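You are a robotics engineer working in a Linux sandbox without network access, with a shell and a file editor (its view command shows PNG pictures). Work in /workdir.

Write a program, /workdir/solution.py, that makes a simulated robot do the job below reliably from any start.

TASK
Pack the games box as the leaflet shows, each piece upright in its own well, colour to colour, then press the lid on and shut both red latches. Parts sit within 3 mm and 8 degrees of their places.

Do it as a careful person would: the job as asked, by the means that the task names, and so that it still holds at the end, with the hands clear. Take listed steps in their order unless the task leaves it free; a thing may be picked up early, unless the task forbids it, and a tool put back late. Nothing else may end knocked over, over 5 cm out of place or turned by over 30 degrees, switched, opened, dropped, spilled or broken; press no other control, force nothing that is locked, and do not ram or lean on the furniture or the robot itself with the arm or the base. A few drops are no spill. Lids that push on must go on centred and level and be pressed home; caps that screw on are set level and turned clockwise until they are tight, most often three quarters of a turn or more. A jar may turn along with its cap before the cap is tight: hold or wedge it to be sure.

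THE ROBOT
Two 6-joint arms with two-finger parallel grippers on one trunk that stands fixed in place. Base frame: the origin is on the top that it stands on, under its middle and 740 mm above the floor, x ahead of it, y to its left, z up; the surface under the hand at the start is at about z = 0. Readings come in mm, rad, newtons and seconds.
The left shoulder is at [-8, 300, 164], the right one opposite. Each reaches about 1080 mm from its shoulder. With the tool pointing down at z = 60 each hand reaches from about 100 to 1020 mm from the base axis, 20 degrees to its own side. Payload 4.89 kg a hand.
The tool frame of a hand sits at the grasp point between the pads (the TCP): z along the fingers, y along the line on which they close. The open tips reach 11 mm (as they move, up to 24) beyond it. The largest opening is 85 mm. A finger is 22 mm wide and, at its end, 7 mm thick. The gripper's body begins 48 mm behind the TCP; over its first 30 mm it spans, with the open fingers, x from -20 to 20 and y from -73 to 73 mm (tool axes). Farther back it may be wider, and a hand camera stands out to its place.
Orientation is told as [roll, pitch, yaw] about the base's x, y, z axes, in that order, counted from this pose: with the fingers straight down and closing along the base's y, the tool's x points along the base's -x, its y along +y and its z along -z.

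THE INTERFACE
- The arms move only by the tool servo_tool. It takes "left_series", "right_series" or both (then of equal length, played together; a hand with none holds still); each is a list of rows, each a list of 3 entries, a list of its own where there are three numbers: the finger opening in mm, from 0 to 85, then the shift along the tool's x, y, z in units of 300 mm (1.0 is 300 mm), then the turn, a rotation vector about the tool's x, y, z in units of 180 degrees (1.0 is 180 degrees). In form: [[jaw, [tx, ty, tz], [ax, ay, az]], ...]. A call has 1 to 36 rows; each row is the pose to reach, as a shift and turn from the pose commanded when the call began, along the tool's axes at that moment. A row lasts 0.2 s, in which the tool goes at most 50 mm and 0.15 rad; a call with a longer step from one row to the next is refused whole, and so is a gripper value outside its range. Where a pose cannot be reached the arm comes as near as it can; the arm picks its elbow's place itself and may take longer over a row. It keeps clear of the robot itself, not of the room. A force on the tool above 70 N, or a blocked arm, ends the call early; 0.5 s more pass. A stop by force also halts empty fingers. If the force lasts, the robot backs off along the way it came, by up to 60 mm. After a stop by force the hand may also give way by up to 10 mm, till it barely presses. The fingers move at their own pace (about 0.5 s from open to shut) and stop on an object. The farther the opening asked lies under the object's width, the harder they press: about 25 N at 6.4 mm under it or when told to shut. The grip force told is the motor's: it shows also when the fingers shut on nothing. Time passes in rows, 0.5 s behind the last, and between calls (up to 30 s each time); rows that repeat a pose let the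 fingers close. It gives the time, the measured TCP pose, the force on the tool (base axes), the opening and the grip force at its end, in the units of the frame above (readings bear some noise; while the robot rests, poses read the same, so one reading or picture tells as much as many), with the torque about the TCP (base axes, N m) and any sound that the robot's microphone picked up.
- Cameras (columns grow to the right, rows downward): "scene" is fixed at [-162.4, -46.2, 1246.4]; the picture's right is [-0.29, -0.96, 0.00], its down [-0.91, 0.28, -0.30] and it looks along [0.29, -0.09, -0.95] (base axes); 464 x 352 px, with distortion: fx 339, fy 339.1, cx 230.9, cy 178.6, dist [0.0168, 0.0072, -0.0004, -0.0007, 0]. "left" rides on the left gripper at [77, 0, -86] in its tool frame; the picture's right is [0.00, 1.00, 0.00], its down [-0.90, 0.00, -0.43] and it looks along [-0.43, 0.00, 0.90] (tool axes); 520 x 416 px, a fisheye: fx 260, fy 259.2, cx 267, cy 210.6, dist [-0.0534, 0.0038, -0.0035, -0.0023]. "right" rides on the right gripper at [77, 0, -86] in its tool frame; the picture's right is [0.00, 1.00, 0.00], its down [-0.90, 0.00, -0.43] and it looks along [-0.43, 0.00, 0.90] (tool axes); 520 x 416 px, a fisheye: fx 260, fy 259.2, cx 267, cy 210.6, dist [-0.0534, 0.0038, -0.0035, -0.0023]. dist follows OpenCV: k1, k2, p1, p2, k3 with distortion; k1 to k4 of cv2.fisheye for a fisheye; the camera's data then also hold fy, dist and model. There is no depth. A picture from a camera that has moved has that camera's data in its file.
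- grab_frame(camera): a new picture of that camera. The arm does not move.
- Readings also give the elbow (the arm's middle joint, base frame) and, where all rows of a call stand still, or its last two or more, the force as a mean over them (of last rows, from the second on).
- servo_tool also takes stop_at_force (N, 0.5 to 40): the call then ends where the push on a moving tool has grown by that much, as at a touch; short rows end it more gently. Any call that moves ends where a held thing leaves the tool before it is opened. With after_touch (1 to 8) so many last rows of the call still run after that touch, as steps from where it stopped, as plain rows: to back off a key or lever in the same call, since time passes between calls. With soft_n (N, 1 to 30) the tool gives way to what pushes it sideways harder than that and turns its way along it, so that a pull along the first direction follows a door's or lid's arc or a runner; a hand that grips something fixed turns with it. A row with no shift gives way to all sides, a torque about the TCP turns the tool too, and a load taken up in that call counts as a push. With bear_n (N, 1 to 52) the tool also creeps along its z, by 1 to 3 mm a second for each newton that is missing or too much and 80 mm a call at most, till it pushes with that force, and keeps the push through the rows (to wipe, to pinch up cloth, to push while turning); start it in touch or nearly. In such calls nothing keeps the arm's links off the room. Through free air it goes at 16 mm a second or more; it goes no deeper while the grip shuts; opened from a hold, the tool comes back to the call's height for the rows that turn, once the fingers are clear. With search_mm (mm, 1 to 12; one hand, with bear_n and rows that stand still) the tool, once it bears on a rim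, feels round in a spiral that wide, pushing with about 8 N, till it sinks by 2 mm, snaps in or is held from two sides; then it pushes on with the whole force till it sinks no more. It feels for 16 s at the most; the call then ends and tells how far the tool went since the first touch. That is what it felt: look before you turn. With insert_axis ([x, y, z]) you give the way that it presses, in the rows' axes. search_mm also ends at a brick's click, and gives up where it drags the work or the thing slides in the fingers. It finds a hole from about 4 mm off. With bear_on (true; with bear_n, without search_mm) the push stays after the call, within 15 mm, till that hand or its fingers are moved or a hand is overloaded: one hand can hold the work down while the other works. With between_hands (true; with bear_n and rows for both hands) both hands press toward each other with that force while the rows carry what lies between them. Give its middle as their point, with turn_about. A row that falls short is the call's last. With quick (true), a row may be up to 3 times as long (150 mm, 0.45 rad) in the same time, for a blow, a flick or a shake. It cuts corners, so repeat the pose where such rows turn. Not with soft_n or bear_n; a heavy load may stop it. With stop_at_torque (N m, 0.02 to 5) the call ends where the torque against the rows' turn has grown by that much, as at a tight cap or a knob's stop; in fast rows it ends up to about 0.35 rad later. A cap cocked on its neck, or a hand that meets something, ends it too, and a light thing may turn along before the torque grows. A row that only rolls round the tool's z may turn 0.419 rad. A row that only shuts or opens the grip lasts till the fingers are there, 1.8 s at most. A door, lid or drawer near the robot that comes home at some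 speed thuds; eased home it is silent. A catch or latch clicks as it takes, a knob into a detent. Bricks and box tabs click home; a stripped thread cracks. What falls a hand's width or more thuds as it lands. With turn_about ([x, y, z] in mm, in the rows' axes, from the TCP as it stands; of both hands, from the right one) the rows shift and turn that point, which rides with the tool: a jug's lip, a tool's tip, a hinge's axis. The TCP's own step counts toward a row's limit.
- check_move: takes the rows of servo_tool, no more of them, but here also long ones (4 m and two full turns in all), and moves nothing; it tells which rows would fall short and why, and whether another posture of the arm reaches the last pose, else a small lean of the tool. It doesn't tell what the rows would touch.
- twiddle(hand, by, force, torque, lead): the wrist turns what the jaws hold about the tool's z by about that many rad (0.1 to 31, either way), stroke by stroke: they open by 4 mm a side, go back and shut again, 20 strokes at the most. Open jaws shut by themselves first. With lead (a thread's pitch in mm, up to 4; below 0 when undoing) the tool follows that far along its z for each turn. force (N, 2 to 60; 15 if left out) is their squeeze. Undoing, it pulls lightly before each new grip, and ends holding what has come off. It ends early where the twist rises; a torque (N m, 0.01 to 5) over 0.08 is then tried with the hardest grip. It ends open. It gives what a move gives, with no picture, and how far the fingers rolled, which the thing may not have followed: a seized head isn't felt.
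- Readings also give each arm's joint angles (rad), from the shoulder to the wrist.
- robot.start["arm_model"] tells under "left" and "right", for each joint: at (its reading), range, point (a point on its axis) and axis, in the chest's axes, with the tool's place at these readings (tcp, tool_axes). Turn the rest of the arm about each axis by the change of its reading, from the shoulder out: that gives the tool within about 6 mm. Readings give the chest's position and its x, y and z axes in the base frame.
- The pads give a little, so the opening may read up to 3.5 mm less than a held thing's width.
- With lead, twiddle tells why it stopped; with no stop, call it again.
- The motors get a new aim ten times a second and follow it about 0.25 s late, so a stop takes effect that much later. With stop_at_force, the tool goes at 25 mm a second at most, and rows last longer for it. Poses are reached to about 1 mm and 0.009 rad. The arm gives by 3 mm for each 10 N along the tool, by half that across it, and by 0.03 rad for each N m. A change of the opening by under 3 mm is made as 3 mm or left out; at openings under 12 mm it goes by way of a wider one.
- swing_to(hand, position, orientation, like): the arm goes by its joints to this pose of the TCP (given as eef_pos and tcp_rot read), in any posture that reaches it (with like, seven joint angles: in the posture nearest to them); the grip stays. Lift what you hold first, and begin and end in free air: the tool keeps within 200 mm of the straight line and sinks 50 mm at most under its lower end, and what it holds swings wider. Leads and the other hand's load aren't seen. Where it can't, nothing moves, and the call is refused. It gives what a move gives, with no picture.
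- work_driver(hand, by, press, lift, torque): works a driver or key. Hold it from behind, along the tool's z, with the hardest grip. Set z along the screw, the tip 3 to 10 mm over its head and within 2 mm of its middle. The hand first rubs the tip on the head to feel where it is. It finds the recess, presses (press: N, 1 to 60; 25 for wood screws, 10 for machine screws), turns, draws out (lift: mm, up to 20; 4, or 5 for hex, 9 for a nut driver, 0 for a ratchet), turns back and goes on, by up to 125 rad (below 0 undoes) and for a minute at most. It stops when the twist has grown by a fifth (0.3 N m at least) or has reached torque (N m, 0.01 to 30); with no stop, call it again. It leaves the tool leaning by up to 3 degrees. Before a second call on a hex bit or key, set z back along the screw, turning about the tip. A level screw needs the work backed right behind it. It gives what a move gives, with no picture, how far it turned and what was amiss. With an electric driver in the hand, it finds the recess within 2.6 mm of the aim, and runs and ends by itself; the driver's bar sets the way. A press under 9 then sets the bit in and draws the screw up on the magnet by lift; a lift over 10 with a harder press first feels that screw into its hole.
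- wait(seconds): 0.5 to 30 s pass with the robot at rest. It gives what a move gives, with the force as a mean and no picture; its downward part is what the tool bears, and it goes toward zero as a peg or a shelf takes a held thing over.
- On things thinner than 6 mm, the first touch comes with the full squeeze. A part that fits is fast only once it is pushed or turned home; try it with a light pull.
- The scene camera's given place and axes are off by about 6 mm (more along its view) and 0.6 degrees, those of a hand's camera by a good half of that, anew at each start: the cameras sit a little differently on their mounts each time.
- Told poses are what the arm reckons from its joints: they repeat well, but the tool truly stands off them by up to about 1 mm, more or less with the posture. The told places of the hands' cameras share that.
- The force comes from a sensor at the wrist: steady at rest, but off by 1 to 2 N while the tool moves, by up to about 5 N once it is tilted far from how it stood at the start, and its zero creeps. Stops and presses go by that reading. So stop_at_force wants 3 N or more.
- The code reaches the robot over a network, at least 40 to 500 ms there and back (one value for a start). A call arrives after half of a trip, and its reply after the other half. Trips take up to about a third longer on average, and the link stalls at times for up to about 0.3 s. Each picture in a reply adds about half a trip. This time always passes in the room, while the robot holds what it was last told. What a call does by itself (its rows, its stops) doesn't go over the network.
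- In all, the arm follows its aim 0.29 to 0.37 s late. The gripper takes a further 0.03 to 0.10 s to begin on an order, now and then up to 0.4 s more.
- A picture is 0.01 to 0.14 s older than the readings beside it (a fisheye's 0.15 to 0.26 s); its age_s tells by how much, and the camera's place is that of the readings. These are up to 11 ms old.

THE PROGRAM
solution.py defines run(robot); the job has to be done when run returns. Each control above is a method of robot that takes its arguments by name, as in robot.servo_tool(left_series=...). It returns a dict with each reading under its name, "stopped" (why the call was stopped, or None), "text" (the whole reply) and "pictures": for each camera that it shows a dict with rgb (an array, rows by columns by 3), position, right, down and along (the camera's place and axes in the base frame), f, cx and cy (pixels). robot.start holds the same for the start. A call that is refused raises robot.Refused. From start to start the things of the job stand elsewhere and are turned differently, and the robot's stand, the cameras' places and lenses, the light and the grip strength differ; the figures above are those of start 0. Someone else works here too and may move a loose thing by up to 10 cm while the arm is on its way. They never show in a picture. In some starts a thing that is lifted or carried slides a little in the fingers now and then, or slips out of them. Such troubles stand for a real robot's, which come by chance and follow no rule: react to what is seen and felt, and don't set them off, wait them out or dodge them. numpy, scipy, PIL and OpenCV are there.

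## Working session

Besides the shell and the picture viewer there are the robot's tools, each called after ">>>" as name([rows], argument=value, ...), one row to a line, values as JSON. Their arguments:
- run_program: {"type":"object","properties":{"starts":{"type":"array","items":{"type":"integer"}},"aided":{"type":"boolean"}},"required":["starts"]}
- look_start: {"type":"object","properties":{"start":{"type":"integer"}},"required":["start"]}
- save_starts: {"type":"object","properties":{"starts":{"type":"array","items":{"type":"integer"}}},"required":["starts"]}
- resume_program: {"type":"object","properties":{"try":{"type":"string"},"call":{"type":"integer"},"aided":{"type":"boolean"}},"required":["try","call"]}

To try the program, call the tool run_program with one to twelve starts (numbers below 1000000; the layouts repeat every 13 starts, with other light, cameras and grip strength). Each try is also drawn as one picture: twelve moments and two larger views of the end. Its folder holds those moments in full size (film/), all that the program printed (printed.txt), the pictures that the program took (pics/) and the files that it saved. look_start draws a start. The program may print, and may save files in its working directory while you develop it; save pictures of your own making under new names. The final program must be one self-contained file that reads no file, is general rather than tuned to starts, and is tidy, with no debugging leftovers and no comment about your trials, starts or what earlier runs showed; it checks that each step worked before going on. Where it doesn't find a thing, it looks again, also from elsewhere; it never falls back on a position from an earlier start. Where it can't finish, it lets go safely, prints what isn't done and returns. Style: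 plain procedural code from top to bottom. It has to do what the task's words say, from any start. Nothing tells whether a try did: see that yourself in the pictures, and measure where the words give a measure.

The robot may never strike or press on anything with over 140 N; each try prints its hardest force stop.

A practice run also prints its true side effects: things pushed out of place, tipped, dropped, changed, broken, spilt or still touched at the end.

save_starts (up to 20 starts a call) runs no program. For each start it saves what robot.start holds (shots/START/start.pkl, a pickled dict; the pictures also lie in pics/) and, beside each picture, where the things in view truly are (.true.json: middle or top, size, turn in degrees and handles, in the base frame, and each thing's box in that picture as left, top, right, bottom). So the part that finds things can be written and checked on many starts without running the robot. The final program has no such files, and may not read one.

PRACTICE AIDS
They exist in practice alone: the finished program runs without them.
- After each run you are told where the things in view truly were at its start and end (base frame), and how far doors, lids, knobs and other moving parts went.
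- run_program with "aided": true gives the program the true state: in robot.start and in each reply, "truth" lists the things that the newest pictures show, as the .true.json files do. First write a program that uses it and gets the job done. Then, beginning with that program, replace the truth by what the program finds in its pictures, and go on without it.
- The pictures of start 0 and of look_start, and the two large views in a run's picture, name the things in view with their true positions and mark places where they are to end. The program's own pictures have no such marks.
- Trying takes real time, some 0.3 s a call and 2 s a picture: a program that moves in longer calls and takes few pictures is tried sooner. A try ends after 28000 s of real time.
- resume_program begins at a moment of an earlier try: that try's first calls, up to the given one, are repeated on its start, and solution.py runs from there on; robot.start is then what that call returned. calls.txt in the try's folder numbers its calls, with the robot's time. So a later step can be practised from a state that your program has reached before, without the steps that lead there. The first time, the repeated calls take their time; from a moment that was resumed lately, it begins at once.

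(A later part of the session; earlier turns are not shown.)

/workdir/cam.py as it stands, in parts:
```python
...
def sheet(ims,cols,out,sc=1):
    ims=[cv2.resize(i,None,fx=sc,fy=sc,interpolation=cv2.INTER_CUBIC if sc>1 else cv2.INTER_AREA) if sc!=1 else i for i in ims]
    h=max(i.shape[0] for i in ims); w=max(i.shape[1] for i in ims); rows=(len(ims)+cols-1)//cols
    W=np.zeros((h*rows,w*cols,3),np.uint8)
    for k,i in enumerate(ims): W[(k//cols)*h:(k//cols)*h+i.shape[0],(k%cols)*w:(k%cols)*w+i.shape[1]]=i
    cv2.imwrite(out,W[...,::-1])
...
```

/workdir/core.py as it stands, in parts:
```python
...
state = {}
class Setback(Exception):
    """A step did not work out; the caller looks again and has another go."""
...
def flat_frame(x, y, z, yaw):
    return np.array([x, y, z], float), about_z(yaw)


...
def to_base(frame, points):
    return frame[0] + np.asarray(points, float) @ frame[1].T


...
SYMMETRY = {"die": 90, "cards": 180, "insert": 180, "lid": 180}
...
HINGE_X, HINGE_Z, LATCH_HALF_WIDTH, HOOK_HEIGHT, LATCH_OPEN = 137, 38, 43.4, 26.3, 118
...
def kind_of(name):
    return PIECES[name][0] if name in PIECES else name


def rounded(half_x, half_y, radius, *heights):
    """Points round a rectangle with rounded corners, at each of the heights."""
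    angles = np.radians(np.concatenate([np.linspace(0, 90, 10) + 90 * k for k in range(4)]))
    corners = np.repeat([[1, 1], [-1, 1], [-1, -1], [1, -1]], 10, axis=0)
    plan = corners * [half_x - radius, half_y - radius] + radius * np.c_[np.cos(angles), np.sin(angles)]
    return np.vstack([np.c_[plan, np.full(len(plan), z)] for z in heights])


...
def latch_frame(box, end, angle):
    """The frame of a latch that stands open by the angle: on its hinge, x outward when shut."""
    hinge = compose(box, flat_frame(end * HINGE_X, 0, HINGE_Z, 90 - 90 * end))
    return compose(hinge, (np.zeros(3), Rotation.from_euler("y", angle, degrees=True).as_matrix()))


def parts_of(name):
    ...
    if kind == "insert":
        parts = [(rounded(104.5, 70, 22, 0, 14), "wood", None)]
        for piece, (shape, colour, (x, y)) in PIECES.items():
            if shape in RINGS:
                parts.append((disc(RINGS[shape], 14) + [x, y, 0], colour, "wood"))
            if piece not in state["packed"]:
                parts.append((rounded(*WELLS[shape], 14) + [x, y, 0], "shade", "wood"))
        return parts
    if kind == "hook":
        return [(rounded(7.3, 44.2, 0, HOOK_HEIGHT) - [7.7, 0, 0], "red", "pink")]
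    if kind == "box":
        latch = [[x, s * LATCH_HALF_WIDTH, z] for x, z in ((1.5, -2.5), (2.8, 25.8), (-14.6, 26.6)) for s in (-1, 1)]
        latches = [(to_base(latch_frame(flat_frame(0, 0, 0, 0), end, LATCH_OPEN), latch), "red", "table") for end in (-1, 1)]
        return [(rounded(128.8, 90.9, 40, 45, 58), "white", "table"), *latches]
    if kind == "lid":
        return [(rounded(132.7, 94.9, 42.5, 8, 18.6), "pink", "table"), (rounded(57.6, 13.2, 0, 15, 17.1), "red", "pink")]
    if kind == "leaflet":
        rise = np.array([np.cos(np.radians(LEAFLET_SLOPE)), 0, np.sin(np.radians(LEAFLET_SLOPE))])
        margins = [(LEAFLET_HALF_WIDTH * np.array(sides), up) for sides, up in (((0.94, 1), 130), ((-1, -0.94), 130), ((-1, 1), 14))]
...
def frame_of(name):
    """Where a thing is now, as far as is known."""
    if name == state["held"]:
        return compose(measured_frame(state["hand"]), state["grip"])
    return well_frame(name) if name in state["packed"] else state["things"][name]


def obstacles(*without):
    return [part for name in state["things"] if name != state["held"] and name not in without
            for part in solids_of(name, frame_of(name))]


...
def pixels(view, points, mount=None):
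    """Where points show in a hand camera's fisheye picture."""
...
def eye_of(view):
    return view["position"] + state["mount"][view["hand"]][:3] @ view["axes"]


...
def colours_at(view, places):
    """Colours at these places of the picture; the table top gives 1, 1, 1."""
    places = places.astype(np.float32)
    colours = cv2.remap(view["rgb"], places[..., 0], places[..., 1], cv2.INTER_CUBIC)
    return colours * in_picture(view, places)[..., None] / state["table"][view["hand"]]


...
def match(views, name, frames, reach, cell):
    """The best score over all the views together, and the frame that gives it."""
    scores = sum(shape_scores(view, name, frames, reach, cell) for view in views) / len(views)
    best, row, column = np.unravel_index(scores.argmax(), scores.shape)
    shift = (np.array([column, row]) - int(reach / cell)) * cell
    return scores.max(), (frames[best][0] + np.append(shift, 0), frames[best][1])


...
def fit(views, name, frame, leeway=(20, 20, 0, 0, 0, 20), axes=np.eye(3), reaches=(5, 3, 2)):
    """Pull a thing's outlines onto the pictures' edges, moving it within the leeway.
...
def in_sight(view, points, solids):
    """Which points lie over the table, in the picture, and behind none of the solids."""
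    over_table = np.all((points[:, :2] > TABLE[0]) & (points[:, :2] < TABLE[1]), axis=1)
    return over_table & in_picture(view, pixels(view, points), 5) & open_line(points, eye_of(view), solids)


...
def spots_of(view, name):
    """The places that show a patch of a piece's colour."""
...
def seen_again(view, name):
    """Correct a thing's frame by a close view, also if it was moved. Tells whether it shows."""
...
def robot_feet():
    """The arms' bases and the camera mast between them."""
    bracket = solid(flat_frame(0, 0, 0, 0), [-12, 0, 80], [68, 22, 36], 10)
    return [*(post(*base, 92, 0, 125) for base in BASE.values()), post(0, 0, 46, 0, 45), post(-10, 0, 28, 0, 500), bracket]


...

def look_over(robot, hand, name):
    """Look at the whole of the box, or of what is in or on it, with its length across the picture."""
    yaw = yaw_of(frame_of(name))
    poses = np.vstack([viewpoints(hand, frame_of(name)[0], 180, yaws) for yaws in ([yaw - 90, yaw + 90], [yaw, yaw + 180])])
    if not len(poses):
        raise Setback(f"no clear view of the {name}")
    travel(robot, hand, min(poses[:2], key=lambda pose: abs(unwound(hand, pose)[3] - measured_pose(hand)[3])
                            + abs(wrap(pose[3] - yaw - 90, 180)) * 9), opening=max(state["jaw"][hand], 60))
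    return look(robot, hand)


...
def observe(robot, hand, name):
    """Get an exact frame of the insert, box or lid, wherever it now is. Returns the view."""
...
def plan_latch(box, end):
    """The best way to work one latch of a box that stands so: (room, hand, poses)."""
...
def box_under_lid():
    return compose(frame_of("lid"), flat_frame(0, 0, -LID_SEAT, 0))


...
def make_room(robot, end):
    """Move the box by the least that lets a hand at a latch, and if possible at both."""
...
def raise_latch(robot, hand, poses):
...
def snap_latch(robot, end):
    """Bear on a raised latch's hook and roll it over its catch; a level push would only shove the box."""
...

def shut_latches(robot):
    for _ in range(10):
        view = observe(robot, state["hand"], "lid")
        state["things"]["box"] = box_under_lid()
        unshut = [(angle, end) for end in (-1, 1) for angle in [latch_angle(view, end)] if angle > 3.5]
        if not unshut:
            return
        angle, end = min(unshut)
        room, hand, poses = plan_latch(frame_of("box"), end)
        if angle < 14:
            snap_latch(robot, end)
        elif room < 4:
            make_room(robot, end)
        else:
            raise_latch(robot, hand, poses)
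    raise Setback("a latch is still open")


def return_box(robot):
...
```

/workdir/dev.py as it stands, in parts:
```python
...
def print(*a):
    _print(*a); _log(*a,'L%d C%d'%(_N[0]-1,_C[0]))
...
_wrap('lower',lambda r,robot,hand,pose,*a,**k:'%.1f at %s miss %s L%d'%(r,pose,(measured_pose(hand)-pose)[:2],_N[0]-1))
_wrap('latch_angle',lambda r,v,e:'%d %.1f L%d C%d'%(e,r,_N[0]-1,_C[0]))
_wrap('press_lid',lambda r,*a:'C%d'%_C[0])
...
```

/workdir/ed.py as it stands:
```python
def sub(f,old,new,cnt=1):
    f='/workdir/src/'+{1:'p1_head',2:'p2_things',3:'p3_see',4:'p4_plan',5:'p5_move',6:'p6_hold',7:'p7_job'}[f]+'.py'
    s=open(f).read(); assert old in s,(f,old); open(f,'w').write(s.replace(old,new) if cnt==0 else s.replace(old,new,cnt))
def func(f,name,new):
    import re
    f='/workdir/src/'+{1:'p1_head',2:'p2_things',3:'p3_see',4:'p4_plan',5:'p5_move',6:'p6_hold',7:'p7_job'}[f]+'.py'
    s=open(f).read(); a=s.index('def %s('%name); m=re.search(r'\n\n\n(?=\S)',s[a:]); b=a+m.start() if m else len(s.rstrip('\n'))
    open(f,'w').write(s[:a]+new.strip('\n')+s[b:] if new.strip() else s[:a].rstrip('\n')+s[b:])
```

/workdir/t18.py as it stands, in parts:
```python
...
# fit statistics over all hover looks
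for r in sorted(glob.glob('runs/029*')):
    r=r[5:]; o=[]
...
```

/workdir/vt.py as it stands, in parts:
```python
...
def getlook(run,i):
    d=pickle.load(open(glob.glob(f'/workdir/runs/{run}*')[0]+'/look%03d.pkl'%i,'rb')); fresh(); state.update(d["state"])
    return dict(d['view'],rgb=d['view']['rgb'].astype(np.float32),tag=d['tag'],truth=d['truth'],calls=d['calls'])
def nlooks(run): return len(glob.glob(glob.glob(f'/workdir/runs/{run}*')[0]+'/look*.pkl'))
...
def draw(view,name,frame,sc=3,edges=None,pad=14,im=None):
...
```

View /workdir/v/a.png

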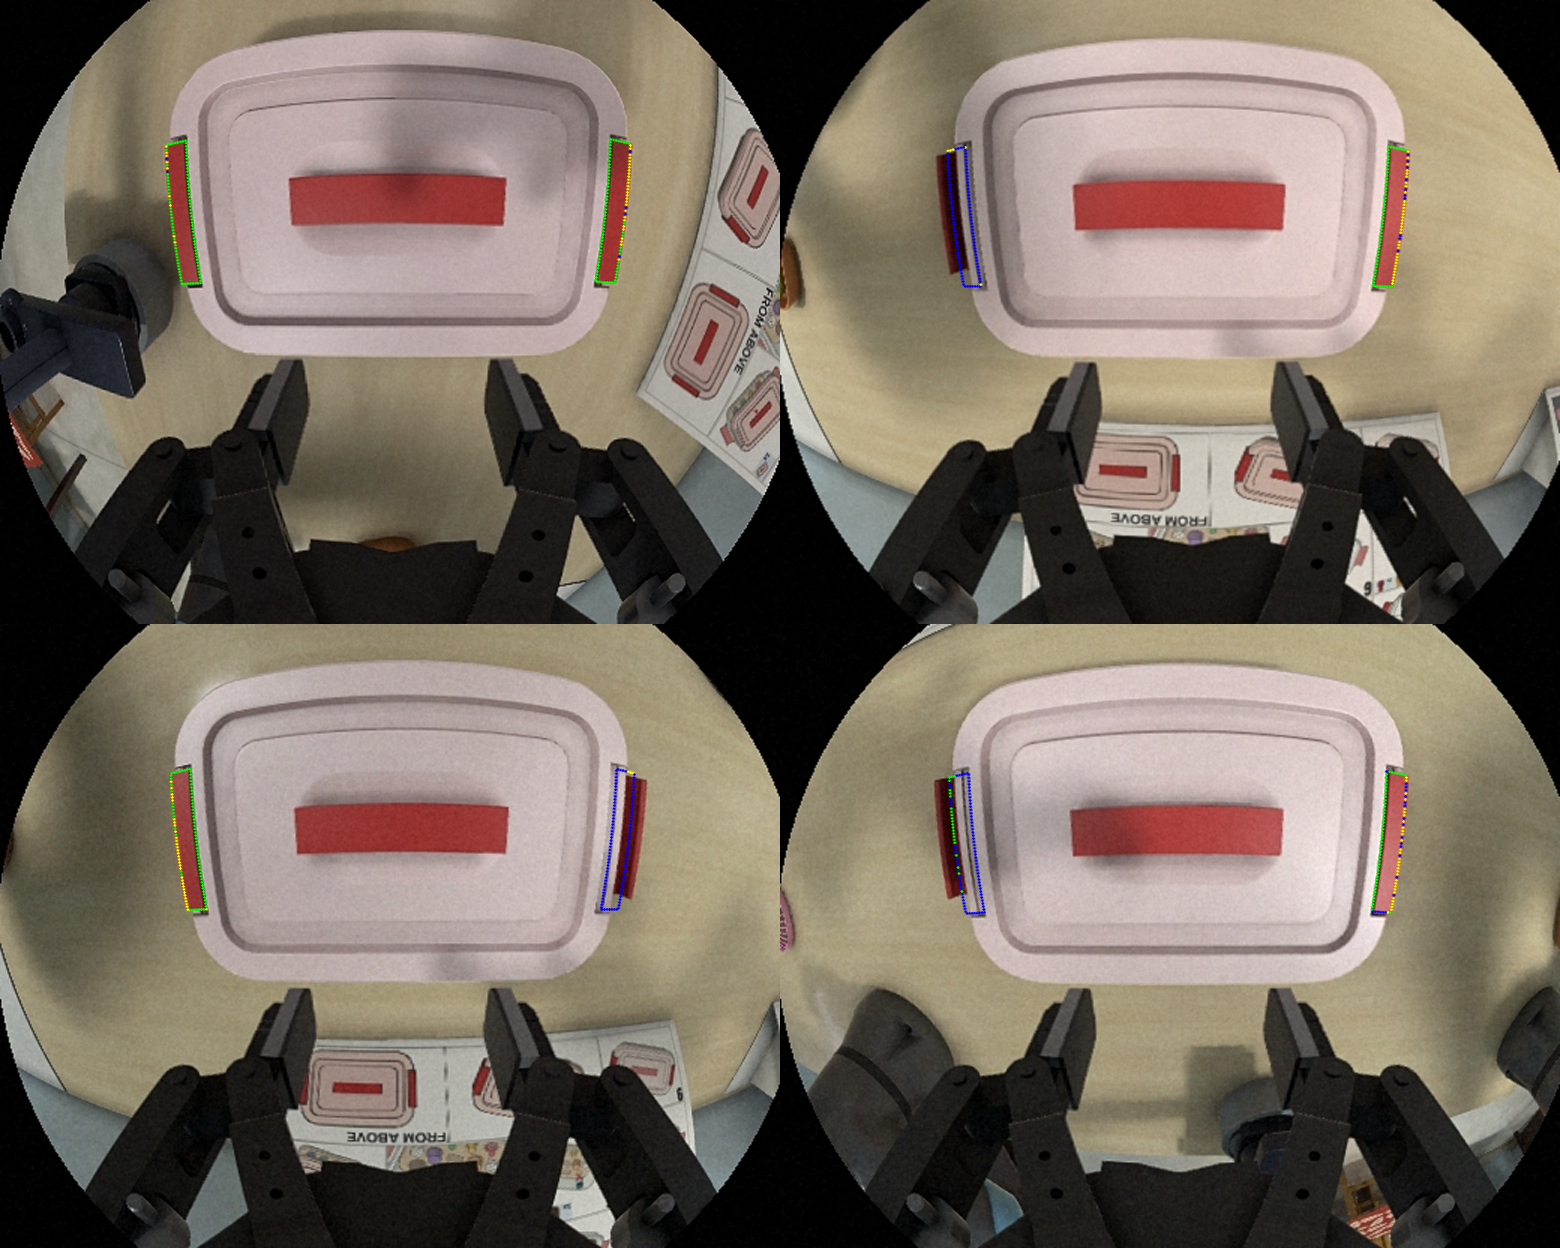

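```bash
cd /workdir && cat > t26.py <<'E'
from vt import *
import os
def edge(view,end):
    reach=np.arange(-24,4,0.25)
    patch=np.stack(np.broadcast_arrays(reach,np.arange(-30,31,3)[:,None],HOOK_HEIGHT),-1)
    c=colours_at(view,pixels(view,to_base(latch_frame(frame_of("box"),end,0),patch))).mean(0)
    red=c[:,0]-c[:,1:].mean(1)
    red=red-red[:12].mean()
    i=np.argmax(red>0.5*red.max())
    return reach[i],red.max(),red[(reach>-11)&(reach<-8)].mean()
for d in sorted(glob.glob('runs/029*')+glob.glob('runs/035*')):
    run=os.path.basename(d); n=nlooks(run); k=0
    for i in range(40,n):
        v=getlook(run,i)
        if v['tag'].startswith('look_over') and frame_of('lid')[0][2]>40 and frame_of('lid')[0][2]<50 and k<8:
            if not seen_again(v,'lid'): continue
            k+=1
            state['things']['box']=box_under_lid(); out=[]
            for end in (-1,1):
                h=latch_frame(frame_of('box'),end,0)[0]
                T=[t for t in v['truth'] or [] if 'latch' in t['name'] and np.linalg.norm(np.array(t['centre'])[:2]-h[:2])<60]
                tt=[x for kk,x in T[0].items() if kk not in('name','centre','size','box')] if T else None
                out.append('%6.2f %.2f %.2f %s'%(*edge(v,end),tt))
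            print(run,i,' | '.join(out))
E
python t26.py | cut -c1-170 | tail -70
```

```text
029_start28 59 -16.00 0.78 0.76 [[[255.0, 296.0, 62.0]], 'turns', [-1.0, 0.0, 0.0], [255.0, 296.0, 38.0], -0.0, [0.0, 120.0]] | -12.25 0.48 0.45 [[[256.0, 19.0, 62.0]], '
029_start28 60 -16.00 0.79 0.78 [[[255.0, 298.0, 62.0]], 'turns', [-1.0, -0.01, 0.0], [255.0, 298.0, 38.0], -0.0, [0.0, 120.0]] | -16.25 0.50 0.50 [[[256.0, 24.0, 62.0]],
029_start29 54  -5.25 0.58 0.03 [[[256.0, 203.0, 27.0]], 'turns', [-1.0, 0.04, 0.0], [255.0, 182.0, 38.0], 118.6, [0.0, 120.0]] |  -5.50 0.36 0.01 [[[243.0, -113.0, 27.0]
029_start29 55 -12.25 0.66 0.57 [[[255.0, 179.0, 62.0]], 'turns', [-1.0, 0.04, 0.0], [255.0, 176.0, 38.0], 7.6, [0.0, 120.0]] |  -5.00 0.39 0.01 [[[242.0, -119.0, 26.0]],
029_start29 56 -17.00 0.63 0.59 [[[255.0, 175.0, 62.0]], 'turns', [-1.0, 0.05, 0.0], [255.0, 175.0, 38.0], -0.0, [0.0, 120.0]] |  -4.25 0.38 0.03 [[[242.0, -120.0, 26.0]]
029_start29 57 -16.50 0.69 0.67 [[[257.0, 181.0, 62.0]], 'turns', [-1.0, 0.05, 0.0], [257.0, 181.0, 38.0], -0.0, [0.0, 120.0]] | -12.00 0.46 0.42 [[[243.0, -96.0, 62.0]],
029_start29 58 -16.00 0.61 0.58 [[[257.0, 183.0, 62.0]], 'turns', [-1.0, 0.05, 0.0], [257.0, 183.0, 38.0], -0.0, [0.0, 120.0]] | -16.00 0.57 0.56 [[[243.0, -91.0, 62.0]],
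029_start29 59 -16.50 0.74 0.72 [[[257.0, 181.0, 62.0]], 'turns', [-1.0, 0.05, 0.0], [257.0, 181.0, 38.0], -0.0, [0.0, 120.0]] | -16.25 0.51 0.51 [[[243.0, -93.0, 62.0]],
029_start30 54  -5.00 0.49 0.01 [[[275.0, -37.0, 27.0]], 'turns', [1.0, 0.0, 0.0], [275.0, -16.0, 38.0], 118.6, [0.0, 120.0]] |  -4.75 0.53 0.03 [[[276.0, 278.0, 27.0]], 
029_start30 55 -11.50 0.81 0.65 [[[275.0, -14.0, 62.0]], 'turns', [1.0, -0.01, 0.0], [275.0, -11.0, 38.0], 7.9, [0.0, 120.0]] |  -4.50 0.59 0.05 [[[277.0, 284.0, 27.0]], 
029_start30 56 -15.25 0.70 0.69 [[[275.0, -10.0, 62.0]], 'turns', [1.0, 0.0, 0.0], [275.0, -10.0, 38.0], -0.0, [0.0, 120.0]] |  -4.50 0.56 0.04 [[[277.0, 284.0, 26.0]], '
029_start30 57 -15.25 0.73 0.71 [[[274.0, -16.0, 62.0]], 'turns', [1.0, -0.01, 0.0], [274.0, -16.0, 38.0], -0.0, [0.0, 120.0]] | -11.25 0.85 0.69 [[[277.0, 261.0, 62.0]],
029_start30 58 -15.50 0.73 0.71 [[[274.0, -18.0, 62.0]], 'turns', [1.0, -0.01, 0.0], [274.0, -18.0, 38.0], -0.0, [0.0, 120.0]] | -15.50 0.75 0.72 [[[277.0, 256.0, 62.0]],
029_start35 55  -4.75 0.62 0.04 [[[277.0, 306.0, 26.0]], 'turns', [-1.0, 0.01, 0.0], [277.0, 285.0, 38.0], 119.3, [0.0, 120.0]] |  -4.75 0.45 0.02 [[[273.0, -10.0, 26.0]]
029_start35 56  -9.50 0.68 0.36 [[[277.0, 284.0, 62.0]], 'turns', [-1.0, 0.01, 0.0], [277.0, 279.0, 38.0], 11.7, [0.0, 120.0]] |  -4.50 0.37 0.03 [[[274.0, -16.0, 26.0]],
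029_start35 57 -16.50 0.59 0.56 [[[277.0, 279.0, 62.0]], 'turns', [-1.0, 0.01, 0.0], [277.0, 279.0, 38.0], -0.0, [0.0, 120.0]] |  -4.25 0.36 0.03 [[[274.0, -15.0, 26.0]],
029_start35 58 -16.00 0.73 0.71 [[[277.0, 285.0, 62.0]], 'turns', [-1.0, 0.01, 0.0], [277.0, 285.0, 38.0], -0.0, [0.0, 120.0]] | -12.25 0.47 0.44 [[[274.0, 8.0, 62.0]], '
029_start35 59 -16.25 0.69 0.67 [[[277.0, 286.0, 62.0]], 'turns', [-1.0, 0.01, 0.0], [277.0, 286.0, 38.0], -0.0, [0.0, 120.0]] | -16.00 0.46 0.46 [[[275.0, 12.0, 62.0]], 
029_start38 54  -5.25 0.49 0.02 [[[265.0, 280.0, 26.0]], 'turns', [-1.0, -0.02, 0.0], [265.0, 259.0, 38.0], 119.0, [0.0, 120.0]] |  -5.00 0.56 0.03 [[[271.0, -36.0, 26.0]
029_start38 55 -11.50 0.63 0.51 [[[265.0, 257.0, 62.0]], 'turns', [-1.0, -0.02, 0.0], [265.0, 254.0, 38.0], 8.2, [0.0, 120.0]] |  -5.00 0.38 0.02 [[[270.0, -41.0, 26.0]],
029_start38 56 -16.75 0.64 0.61 [[[265.0, 254.0, 62.0]], 'turns', [-1.0, -0.02, 0.0], [265.0, 254.0, 38.0], -0.0, [0.0, 120.0]] |  -4.50 0.41 0.03 [[[270.0, -41.0, 26.0]]
029_start38 57 -16.25 0.82 0.79 [[[266.0, 260.0, 62.0]], 'turns', [-1.0, -0.01, 0.0], [266.0, 260.0, 38.0], -0.0, [0.0, 120.0]] | -12.25 0.53 0.51 [[[269.0, -17.0, 62.0]]
029_start38 58 -16.00 0.65 0.62 [[[266.0, 261.0, 62.0]], 'turns', [-1.0, -0.02, 0.0], [266.0, 261.0, 38.0], -0.0, [0.0, 120.0]] | -16.25 0.64 0.63 [[[270.0, -12.0, 62.0]]
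035_start26 62  -5.25 0.54 0.01 [[[246.0, -56.0, 26.0]], 'turns', [0.95, 0.3, 0.0], [240.0, -36.0, 38.0], 120.0, [0.0, 120.0]] |  -5.00 0.62 0.03 [[[152.0, 245.0, 26.0]],
035_start26 63 -11.25 0.87 0.70 [[[240.0, -35.0, 62.0]], 'turns', [0.95, 0.3, 0.0], [239.0, -32.0, 38.0], 8.1, [0.0, 120.0]] |  -5.00 0.56 0.03 [[[150.0, 249.0, 26.0]], '
035_start26 64 -15.75 0.81 0.79 [[[239.0, -32.0, 62.0]], 'turns', [0.95, 0.31, 0.0], [239.0, -32.0, 38.0], -0.0, [0.0, 120.0]] |  -4.75 0.59 0.04 [[[149.0, 249.0, 26.0]],
035_start26 65 -15.75 0.54 0.54 [[[242.0, -36.0, 62.0]], 'turns', [0.95, 0.31, 0.0], [242.0, -36.0, 38.0], -0.0, [0.0, 120.0]] | -11.25 0.61 0.49 [[[157.0, 227.0, 62.0]],
035_start26 66 -15.75 0.44 0.44 [[[242.0, -37.0, 62.0]], 'turns', [0.95, 0.31, 0.0], [242.0, -37.0, 38.0], -0.0, [0.0, 120.0]] | -15.50 0.78 0.77 [[[158.0, 224.0, 62.0]],
035_start27 78  -5.25 0.60 0.02 [[[381.0, 114.0, 26.0]], 'turns', [-0.16, 0.99, 0.0], [360.0, 110.0, 38.0], 118.8, [0.0, 120.0]] |  -5.00 0.42 0.03 [[[69.0, 63.0, 26.0]],
035_start27 79 -11.50 0.82 0.71 [[[359.0, 111.0, 62.0]], 'turns', [-0.16, 0.99, 0.0], [356.0, 110.0, 38.0], 7.8, [0.0, 120.0]] |  -5.00 0.40 0.03 [[[65.0, 63.0, 26.0]], '
035_start27 80 -16.00 0.85 0.84 [[[355.0, 110.0, 62.0]], 'turns', [-0.16, 0.99, 0.0], [355.0, 110.0, 38.0], -0.0, [0.0, 120.0]] |  -5.00 0.43 0.03 [[[64.0, 63.0, 26.0]], 
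035_start27 82 -16.00 0.92 0.91 [[[355.0, 129.0, 62.0]], 'turns', [-0.16, 0.99, 0.0], [355.0, 129.0, 38.0], -0.0, [0.0, 120.0]] |  -5.00 0.54 0.03 [[[64.0, 82.0, 26.0]], 
035_start27 83 -15.75 0.88 0.87 [[[361.0, 129.0, 62.0]], 'turns', [-0.16, 0.99, 0.0], [361.0, 129.0, 38.0], -0.0, [0.0, 120.0]] | -11.00 0.84 0.64 [[[87.0, 86.0, 62.0]], 
035_start27 84 -16.00 0.82 0.81 [[[362.0, 130.0, 62.0]], 'turns', [-0.16, 0.99, 0.0], [362.0, 130.0, 38.0], -0.0, [0.0, 120.0]] | -16.00 0.76 0.75 [[[92.0, 87.0, 62.0]], 
035_start27 85 -15.75 0.92 0.92 [[[361.0, 129.0, 62.0]], 'turns', [-0.16, 0.99, 0.0], [361.0, 129.0, 38.0], -0.0, [0.0, 120.0]] | -15.75 0.83 0.82 [[[91.0, 87.0, 62.0]], 
035_start31 97  -4.50 0.59 0.03 [[[268.0, 318.0, 26.0]], 'turns', [-1.0, 0.03, 0.0], [267.0, 297.0, 38.0], 119.9, [0.0, 120.0]] |  -4.75 0.50 0.02 [[[257.0, 3.0, 26.0]], 
035_start31 98 -12.00 0.78 0.71 [[[267.0, 296.0, 62.0]], 'turns', [-1.0, 0.03, 0.0], [267.0, 292.0, 38.0], 7.6, [0.0, 120.0]] |  -4.50 0.31 0.02 [[[258.0, -2.0, 26.0]], '
035_start31 99 -16.00 0.77 0.76 [[[266.0, 292.0, 62.0]], 'turns', [-1.0, 0.03, 0.0], [266.0, 292.0, 38.0], -0.0, [0.0, 120.0]] |  -4.50 0.33 0.02 [[[258.0, -2.0, 26.0]], 
035_start31 100 -15.75 0.78 0.77 [[[267.0, 298.0, 62.0]], 'turns', [-1.0, 0.03, 0.0], [267.0, 298.0, 38.0], -0.0, [0.0, 120.0]] | -11.75 0.52 0.47 [[[258.0, 21.0, 62.0]],
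035_start31 101 -15.50 0.59 0.56 [[[267.0, 300.0, 62.0]], 'turns', [-1.0, 0.03, 0.0], [267.0, 300.0, 38.0], -0.0, [0.0, 120.0]] | -15.75 0.55 0.54 [[[258.0, 26.0, 62.0]],
035_start33 64  -5.00 0.59 0.03 [[[148.0, 248.0, 26.0]], 'turns', [-0.17, -0.99, 0.0], [169.0, 244.0, 38.0], 119.7, [0.0, 120.0]] |  -5.00 0.63 0.03 [[[459.0, 193.0, 26.0
035_start33 65 -12.25 0.82 0.76 [[[171.0, 244.0, 62.0]], 'turns', [-0.17, -0.99, 0.0], [174.0, 243.0, 38.0], 7.5, [0.0, 120.0]] |  -5.50 0.48 0.01 [[[464.0, 193.0, 26.0]]
035_start33 66 -16.50 0.77 0.77 [[[175.0, 244.0, 62.0]], 'turns', [-0.17, -0.99, 0.0], [175.0, 244.0, 38.0], -0.0, [0.0, 120.0]] |  -5.50 0.44 0.01 [[[465.0, 193.0, 26.0]
035_start33 68 -16.50 0.75 0.74 [[[156.0, 243.0, 62.0]], 'turns', [-0.17, -0.99, 0.0], [156.0, 243.0, 38.0], -0.0, [0.0, 120.0]] |  -5.50 0.43 0.01 [[[446.0, 192.0, 26.0]
035_start33 69 -16.00 0.78 0.78 [[[150.0, 245.0, 62.0]], 'turns', [-0.18, -0.98, 0.0], [150.0, 245.0, 38.0], -0.0, [0.0, 120.0]] | -11.75 0.65 0.56 [[[423.0, 195.0, 62.0]
035_start33 70 -16.00 0.78 0.78 [[[150.0, 244.0, 62.0]], 'turns', [-0.18, -0.98, 0.0], [150.0, 244.0, 38.0], -0.0, [0.0, 120.0]] | -16.50 0.60 0.59 [[[420.0, 196.0, 62.0]
035_start34 103  -5.00 0.61 0.03 [[[160.0, -21.0, 26.0]], 'turns', [0.01, -1.0, 0.0], [181.0, -21.0, 38.0], 118.7, [0.0, 120.0]] |  -5.00 0.60 0.02 [[[476.0, -19.0, 26.0]
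035_start34 104 -11.75 0.85 0.69 [[[183.0, -21.0, 62.0]], 'turns', [0.01, -1.0, 0.0], [187.0, -21.0, 38.0], 7.6, [0.0, 120.0]] |  -5.00 0.65 0.03 [[[481.0, -18.0, 26.0]],
035_start34 105 -16.25 0.76 0.74 [[[187.0, -21.0, 62.0]], 'turns', [0.01, -1.0, 0.0], [187.0, -21.0, 38.0], -0.0, [0.0, 120.0]] |  -5.00 0.60 0.03 [[[482.0, -18.0, 26.0]]
035_start34 107 -16.00 0.84 0.82 [[[131.0, -77.0, 62.0]], 'turns', [0.01, -1.0, 0.0], [131.0, -77.0, 38.0], -0.0, [0.0, 120.0]] |  -5.00 0.67 0.02 [[[425.0, -75.0, 26.0]]
035_start34 108 -17.00 0.74 0.73 [[[131.0, -77.0, 62.0]], 'turns', [0.01, -1.0, 0.0], [131.0, -77.0, 38.0], -0.0, [0.0, 120.0]] |  -4.50 0.56 0.03 [[[425.0, -75.0, 26.0]]
035_start34 109 -15.75 0.83 0.81 [[[124.0, -78.0, 62.0]], 'turns', [0.01, -1.0, 0.0], [124.0, -78.0, 38.0], -0.0, [0.0, 120.0]] | -12.00 0.58 0.51 [[[401.0, -75.0, 62.0]]
035_start34 110 -15.75 0.80 0.78 [[[123.0, -78.0, 62.0]], 'turns', [0.01, -1.0, 0.0], [123.0, -78.0, 38.0], -0.0, [0.0, 120.0]] | -16.25 0.57 0.56 [[[397.0, -75.0, 62.0]]
035_start34 112 -16.00 0.85 0.83 [[[179.0, -21.0, 62.0]], 'turns', [0.01, -1.0, 0.0], [179.0, -21.0, 38.0], -0.0, [0.0, 120.0]] | -16.00 0.55 0.55 [[[453.0, -17.0, 62.0]]
035_start36 62  -4.75 0.49 0.03 [[[281.0, 173.0, 26.0]], 'turns', [-1.0, -0.03, 0.0], [282.0, 152.0, 38.0], 119.0, [0.0, 120.0]] |  -4.50 0.33 0.03 [[[291.0, -142.0, 26.0
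035_start36 63 -11.50 0.78 0.65 [[[282.0, 150.0, 62.0]], 'turns', [-1.0, -0.03, 0.0], [282.0, 147.0, 38.0], 7.7, [0.0, 120.0]] |  -4.50 0.29 0.02 [[[290.0, -147.0, 26.0]]
035_start36 64 -15.75 0.68 0.65 [[[283.0, 145.0, 62.0]], 'turns', [-1.0, -0.02, 0.0], [283.0, 145.0, 38.0], -0.0, [0.0, 120.0]] |  -4.50 0.27 0.02 [[[289.0, -150.0, 26.0]
035_start36 65 -15.75 0.69 0.67 [[[283.0, 143.0, 62.0]], 'turns', [-1.0, -0.02, 0.0], [283.0, 143.0, 38.0], -0.0, [0.0, 120.0]] |  -4.50 0.29 0.02 [[[290.0, -151.0, 26.0]
035_start36 66 -15.75 0.67 0.64 [[[283.0, 142.0, 62.0]], 'turns', [-1.0, -0.02, 0.0], [283.0, 142.0, 38.0], -0.0, [0.0, 120.0]] |  -4.50 0.27 0.02 [[[289.0, -152.0, 26.0]
035_start36 67 -15.75 0.75 0.72 [[[283.0, 141.0, 62.0]], 'turns', [-1.0, -0.02, 0.0], [283.0, 141.0, 38.0], -0.0, [0.0, 120.0]] |  -4.25 0.30 0.02 [[[290.0, -154.0, 26.0]
035_start36 68 -15.75 0.71 0.69 [[[283.0, 139.0, 62.0]], 'turns', [-1.0, -0.02, 0.0], [283.0, 139.0, 38.0], -0.0, [0.0, 120.0]] |  -4.50 0.29 0.02 [[[290.0, -155.0, 26.0]
035_start36 69 -15.75 0.73 0.71 [[[283.0, 138.0, 62.0]], 'turns', [-1.0, -0.02, 0.0], [283.0, 138.0, 38.0], -0.0, [0.0, 120.0]] |  -4.50 0.29 0.02 [[[290.0, -157.0, 26.0]
035_start37 68  -5.00 0.46 0.02 [[[294.0, -68.0, 27.0]], 'turns', [1.0, 0.0, 0.0], [294.0, -47.0, 38.0], 118.6, [0.0, 120.0]] |  -4.75 0.56 0.03 [[[293.0, 248.0, 27.0]], 
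035_start37 69 -11.50 0.82 0.67 [[[294.0, -46.0, 62.0]], 'turns', [1.0, 0.0, 0.0], [294.0, -43.0, 38.0], 8.0, [0.0, 120.0]] |  -4.75 0.44 0.03 [[[293.0, 252.0, 27.0]], 't
035_start37 70 -15.50 0.67 0.65 [[[294.0, -43.0, 62.0]], 'turns', [1.0, 0.0, 0.0], [294.0, -43.0, 38.0], -0.0, [0.0, 120.0]] |  -4.50 0.55 0.03 [[[293.0, 252.0, 26.0]], '
035_start37 71 -15.50 0.68 0.67 [[[294.0, -42.0, 62.0]], 'turns', [1.0, 0.0, 0.0], [294.0, -42.0, 38.0], -0.0, [0.0, 120.0]] |  -4.50 0.56 0.04 [[[293.0, 253.0, 26.0]], '
035_start37 72 -16.25 0.72 0.64 [[[294.0, -41.0, 62.0]], 'turns', [1.0, 0.01, 0.0], [294.0, -41.0, 38.0], -0.0, [0.0, 120.0]] |  -4.75 0.46 0.03 [[[292.0, 254.0, 26.0]], 
035_start37 73 -16.00 0.69 0.62 [[[295.0, -40.0, 62.0]], 'turns', [1.0, 0.01, 0.0], [295.0, -40.0, 38.0], -0.0, [0.0, 120.0]] |  -4.75 0.44 0.03 [[[292.0, 254.0, 26.0]], 
035_start37 74 -16.25 0.71 0.63 [[[295.0, -39.0, 62.0]], 'turns', [1.0, 0.01, 0.0], [295.0, -39.0, 38.0], -0.0, [0.0, 120.0]] |  -4.75 0.44 0.03 [[[292.0, 256.0, 26.0]], 
035_start37 75 -16.25 0.68 0.61 [[[295.0, -38.0, 62.0]], 'turns', [1.0, 0.01, 0.0], [295.0, -38.0, 38.0], -0.0, [0.0, 120.0]] |  -4.75 0.43 0.03 [[[292.0, 257.0, 26.0]], 
```

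```bash
cd /workdir && python - <<'E'
from ed import *
func(7,'latch_angle','''
def latch_state(view, end):
    """Whether a latch is shut, raised or open, by how far its red hook reaches in over the lid."""
    reach = np.arange(-24, 4, 0.25)
    patch = np.stack(np.broadcast_arrays(reach, np.arange(-30, 31, 3)[:, None], HOOK_HEIGHT), -1)
    colours = colours_at(view, pixels(view, to_base(latch_frame(frame_of("box"), end, 0), patch))).mean(0)
    redness = colours @ [1, -0.5, -0.5]
    redness -= redness[:12].mean()
    edge = reach[np.argmax(redness > max(0.5 * redness.max(), 0.08))] if redness.max() > 0.08 else 0
    return "shut" if edge < -13.9 else "raised" if edge < -7.5 else "open"
''')
func(7,'shut_latches','''
def shut_latches(robot):
    for _ in range(8):
        view = observe(robot, state["hand"], "lid")
        state["things"]["box"] = box_under_lid()
        ends = {latch_state(view, end): end for end in (1, -1)}
        if "raised" in ends:
            snap_latch(robot, ends["raised"])
        elif "open" in ends:
            room, hand, poses = plan_latch(frame_of("box"), ends["open"])
            if room < 4:
                make_room(robot, ends["open"])
            else:
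                raise_latch(robot, hand, poses)
        else:
            return
    raise Setback("a latch is still open")
''')
sub(2,'''    if kind == "hook":
        return [(rounded(7.3, 44.2, 0, HOOK_HEIGHT) - [7.7, 0, 0], "red", "pink")]
''','')
E
sed -i "s/_wrap('latch_angle',lambda r,v,e:'%d %.1f L/_wrap('latch_state',lambda r,v,e:'%d %s L/" dev.py
grep -B3 -A3 "last look" runs/035_start27/log.txt | cut -c1-160 | head -9; grep -B2 -A9 "not to be seen\|missed" runs/035_start31/log.txt | cut -c1-160; grep -B2 -A9 "not to be seen" runs/035_start34/log.txt | cut -c1-160;  grep -B2 -A6 "not to be seen\|slipped" runs/035_start37/log.txt | cut -c1-160
```

```text
  612       search: ['the left tool went since the first touch: [-0.6, 1.0, -9.6]']
  664 search blue pawn (293.7,50.9,8.0,25.1) L53
  687 examine blue pawn [295.5  53.2  28.5] tilt 0 L57 C456
  687 Setback: not in place at the last look: blue pawn L57 C456
  735 search blue pawn (292.8,57.9,18.0,46.7) L60
  758 examine blue pawn [295.9  52.9  28.5] tilt 0 L64 C492
  758 Setback: not in place at the last look: blue pawn L64 C492
  827 take lid left [327.3 436.   34.5   3.6  -0.3  -0. ] w26.8 dx16.4 L68 C523
  843 lower 10.8 at [240.4  90.   80.    9.2  -0.1  -0.1] miss [ 0.3 -0.8] L69
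  142 take insert right [ 541.3 -216.6   43.    81.     0.3   -0.4] w12.0 dx0.1 L13 C71
  161 lower 0.3 at [262.5 160.5  46.6  88.3   0.3  -0.4] miss [ 0.  -0.2] L14
  190 Setback: the fingers missed the first die L16 C103
  198 search first die (75.6,17.9,22.0,-138.2) L17
  222 examine first die [76.  17.6 11.2] tilt 93 L21 C125
  237 take first die right [ 76.7  17.9  28.7 224.5 -11.9  -0.2] w22.0 dx2.7 L22 C134
  247       stopped stopped in row 13 (right hand): the held thing left the tool; the commanded pose is now the measured one call 141
  250 Setback: the first die slipped out of the fingers L22 C141
  257 search first die (150.8,-65.2,0.0,168.5) L23
  285 examine first die [151.  -64.8  11. ] tilt 0 L27 C163
  307 take first die right [151.9 -65.2  37.4 168.7  -0.1   0.1] w22.0 dx-0.8 L28 C176
  324 lower 2.9 at [264.5 241.4  45.4  88.4   0.    0. ] miss [0.2 0. ] L29
--
  676 take shaker right [368.7 -84.   41.  134.8  -0.    0.1] w33.6 dx-0.4 L52 C412
  695 lower -0.4 at [303.1  93.5  49.  -32.3   0.    0. ] miss [0.1 0.1] L53
  709 Setback: the timer is not to be seen in its place L55 C433
  720 search timer (-32.2,-220.6,0.0,21.6) L56
  750 examine timer [ -32.1 -221.    21. ] tilt 0 L60 C457
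  776 take timer right [ -33.8 -221.2   44.   157.4   11.6    0.1] w23.6 dx-7.3 L61 C470
  796 lower 0.4 at [311.1 229.6  51.9  27.7  12.    0. ] miss [-0.6  0.1] L62
  818 take cards right [291.9 -22.9  36.9  98.9   0.1   0.1] w62.0 dx-1.1 L64 C497
  838 lower 5.3 at [305.7 163.4  44.8  -2.1   0.    0. ] miss [-0.4  0.3] L65
  840       search: ['the right tool went since the first touch: [0.4, 1.3, 0.0]']
  902 mount_from [-1.1 -5.  -0.2] [-0.43, 0.17, 0.14] q0.83
  933 search blue pawn (206.3,94.4,8.0,47.2) L73
  183 take first die right [ 197.5 -149.5   36.7  -67.2   -0.2   -0.2] w22.0 dx-0.1 L14 C94
  205 lower -0.7 at [ 236.4  -22.6   44.7 -179.8    0.     0. ] miss [0.1 0. ] L15
  214 Setback: the second die is not to be seen in its place L17 C115
  223 search second die (133.3,-29.0,11.0,6.2) L18
  255 examine second die [144.9 -28.4  11.1] tilt 91 L22 C139
  255 Setback: no room to take the second die L22 C139
  270 search second die (155.7,-27.9,11.0,-168.8) L23
  300 examine second die [144.8 -28.6  11.2] tilt 89 L27 C163
  300 Setback: no room to take the second die L27 C163
  313 search second die (155.7,-27.9,11.0,-178.3) L28
  343 examine second die [144.8 -28.4  11.3] tilt 88 L32 C187
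  343 Setback: no room to take the second die L32 C187
--
  500 take purple tub right [ 303.7 -329.6   40.6    0.3   -0.    -0.1] w26.8 dx0.3 L46 C278
  518 lower -0.5 at [363.1 -21.9  48.6   0.3   0.    0. ] miss [-0.1 -0.1] L47
  529 Setback: the orange tub is not to be seen in its place L49 C298
  537 search orange tub (263.6,-249.0,34.0,-177.1) L50
  570 Setback: it is not clear how the orange tub lies L54 C320
  585 search orange tub (261.2,-247.7,34.0,-168.6) L55
  618 Setback: it is not clear how the orange tub lies L59 C344
  631 search orange tub (261.5,-247.5,34.0,-168.7) L60
  664 Setback: it is not clear how the orange tub lies L64 C368
  678 search orange tub (261.8,-247.5,34.0,-169.1) L65
  712 examine orange tub [ 262.5 -248.6   17. ] tilt 0 L69 C392
  739 take orange tub right [ 262.2 -248.4   40.8  136.1   -0.1   -0. ] w26.8 dx0.4 L70 C405
  198       heard thud call 116
  198       stopped stopped in row 9 (right hand): the held thing left the tool; the commanded pose is now the measured one call 116
  200 Setback: the second die slipped out of the fingers L17 C116
  206 search second die (286.4,-242.9,0.0,11.1) L18
  238 examine second die [ 286.3 -242.5   11. ] tilt 0 L22 C140
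  258 take second die right [ 285.7 -242.4   37.4  100.9    0.1    0.4] w21.9 dx0.1 L23 C153
  281 lower -0.5 at [293.4   7.1  45.4 -90.3   0.    0. ] miss [-0. -0.] L24
  303 take purple tub right [ 172.5 -157.3   40.9  -90.3   -0.     0.1] w26.7 dx-0.5 L26 C187
  318 lower -0.6 at [293.6  45.   48.9 -90.3   0.    0. ] miss [-0.7  0.3] L27
--
  519 take shaker right [ 304.  -194.8   42.4  135.2    0.2    0.1] w33.3 dx-0.2 L44 C350
  537 lower -0.3 at [337.   23.3  50.4 -30.2   0.    0. ] miss [-0.1  0.4] L45
  548 Setback: the timer is not to be seen in its place L47 C371
  558 search timer (205.8,-301.4,0.0,51.5) L48
  596 mount_from [ 0.7  0.8 -3.9] [0.12, -0.06, 0.22] q0.90
  627 examine timer [ 205.2 -302.3   21. ] tilt 0 L56 C414
  647 take timer left [ 205.  -302.5   42.3  -10.2   -0.3    0.2] w23.7 dx0.1 L57 C424
  666 lower 8.2 at [339.2 158.6  50.3  44.9   0.    0. ] miss [ 0.6 -0. ] L58
  690 take cards left [135.2  13.3  43.1 -67.4   0.3   0.2] w15.9 dx0.1 L60 C458
```

```bash
cd /workdir && cat > t27.py <<'E'
from vt import *
ims=[]
for a in sys.argv[1:]:
    run,i,name=a.split(':'); v=getlook(run,int(i))
    kind=kind_of(name); fr=frame_of(name)
    sp=spots_of(v,name)
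    print(a,'believed',fr[0],'spots',sp[:,:2].round(0).tolist())
    turns = range(0, SYMMETRY[kind], 10) if kind in SYMMETRY else [0]
    score, frame = match([v], name, [flat_frame(*fr[0], turn) for turn in turns], 20, eye_of(v)[2] / 285)
    frame, support, e = fit([v], name, frame, (20, 20, 0, 0, 0, 20 * (kind in SYMMETRY)), reaches=(3, 2))
    print('   score %.2f support %.2f'%(score,support),frame[0],len(e[0][0]),in_sight(v,fr[0][None]+[0,0,24],obstacles(name)+robot_feet()))
    im=draw(v,name,frame,4,e[0],pad=30); ims.append(cv2.resize(im,(360,360)))
sheet(ims,4,'v/a.png')
E
python t27.py '035_start31:55:timer' '035_start37:47:timer' '035_start34:17:second die' '035_start34:49:orange tub' '035_start27:51:blue pawn' '035_start27:52:blue pawn' '035_start31:71:blue pawn' '035_start31:72:blue pawn'
```

```text
035_start31:55:timer believed [ -31.2  -220.06    0.  ] spots [[-20.0, -228.0]]
   score 0.57 support 0.45 [ -32.98 -220.63    0.  ] 101 [ True]
035_start37:47:timer believed [ 206.07 -301.67    0.  ] spots [[205.0, -322.0]]
   score 0.63 support 0.60 [ 205.29 -300.17    0.  ] 156 [ True]
035_start34:17:second die believed [145.88 -28.27   0.  ] spots [[261.0, 56.0], [136.0, -29.0], [221.0, 51.0], [213.0, -243.0]]
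   score 0.19 support 0.16 [130.06 -30.     0.  ] 43 [False]
035_start34:49:orange tub believed [ 262.29 -248.91    0.  ] spots [[266.0, -37.0], [284.0, -13.0], [269.0, -238.0]]
   score 0.11 support 1.00 [ 262.06 -248.69    0.  ] 63 [ True]
035_start27:51:blue pawn believed [296.85  52.83   8.  ] spots [[297.0, 54.0]]
   score 0.66 support 0.52 [295.24  48.     8.  ] 27 [ True]
035_start27:52:blue pawn believed [297.4   52.92   8.  ] spots [[296.0, 53.0]]
   score 0.71 support 0.30 [294.16  54.88   8.  ] 33 [ True]
035_start31:71:blue pawn believed [210.78  97.71   8.  ] spots [[212.0, 98.0]]
   score 0.69 support 0.32 [212.22  97.42   8.  ] 28 [ True]
035_start31:72:blue pawn believed [210.77  97.52   8.  ] spots [[213.0, 98.0]]
   score 0.67 support 0.46 [217.14  98.18   8.  ] 28 [ True]
```

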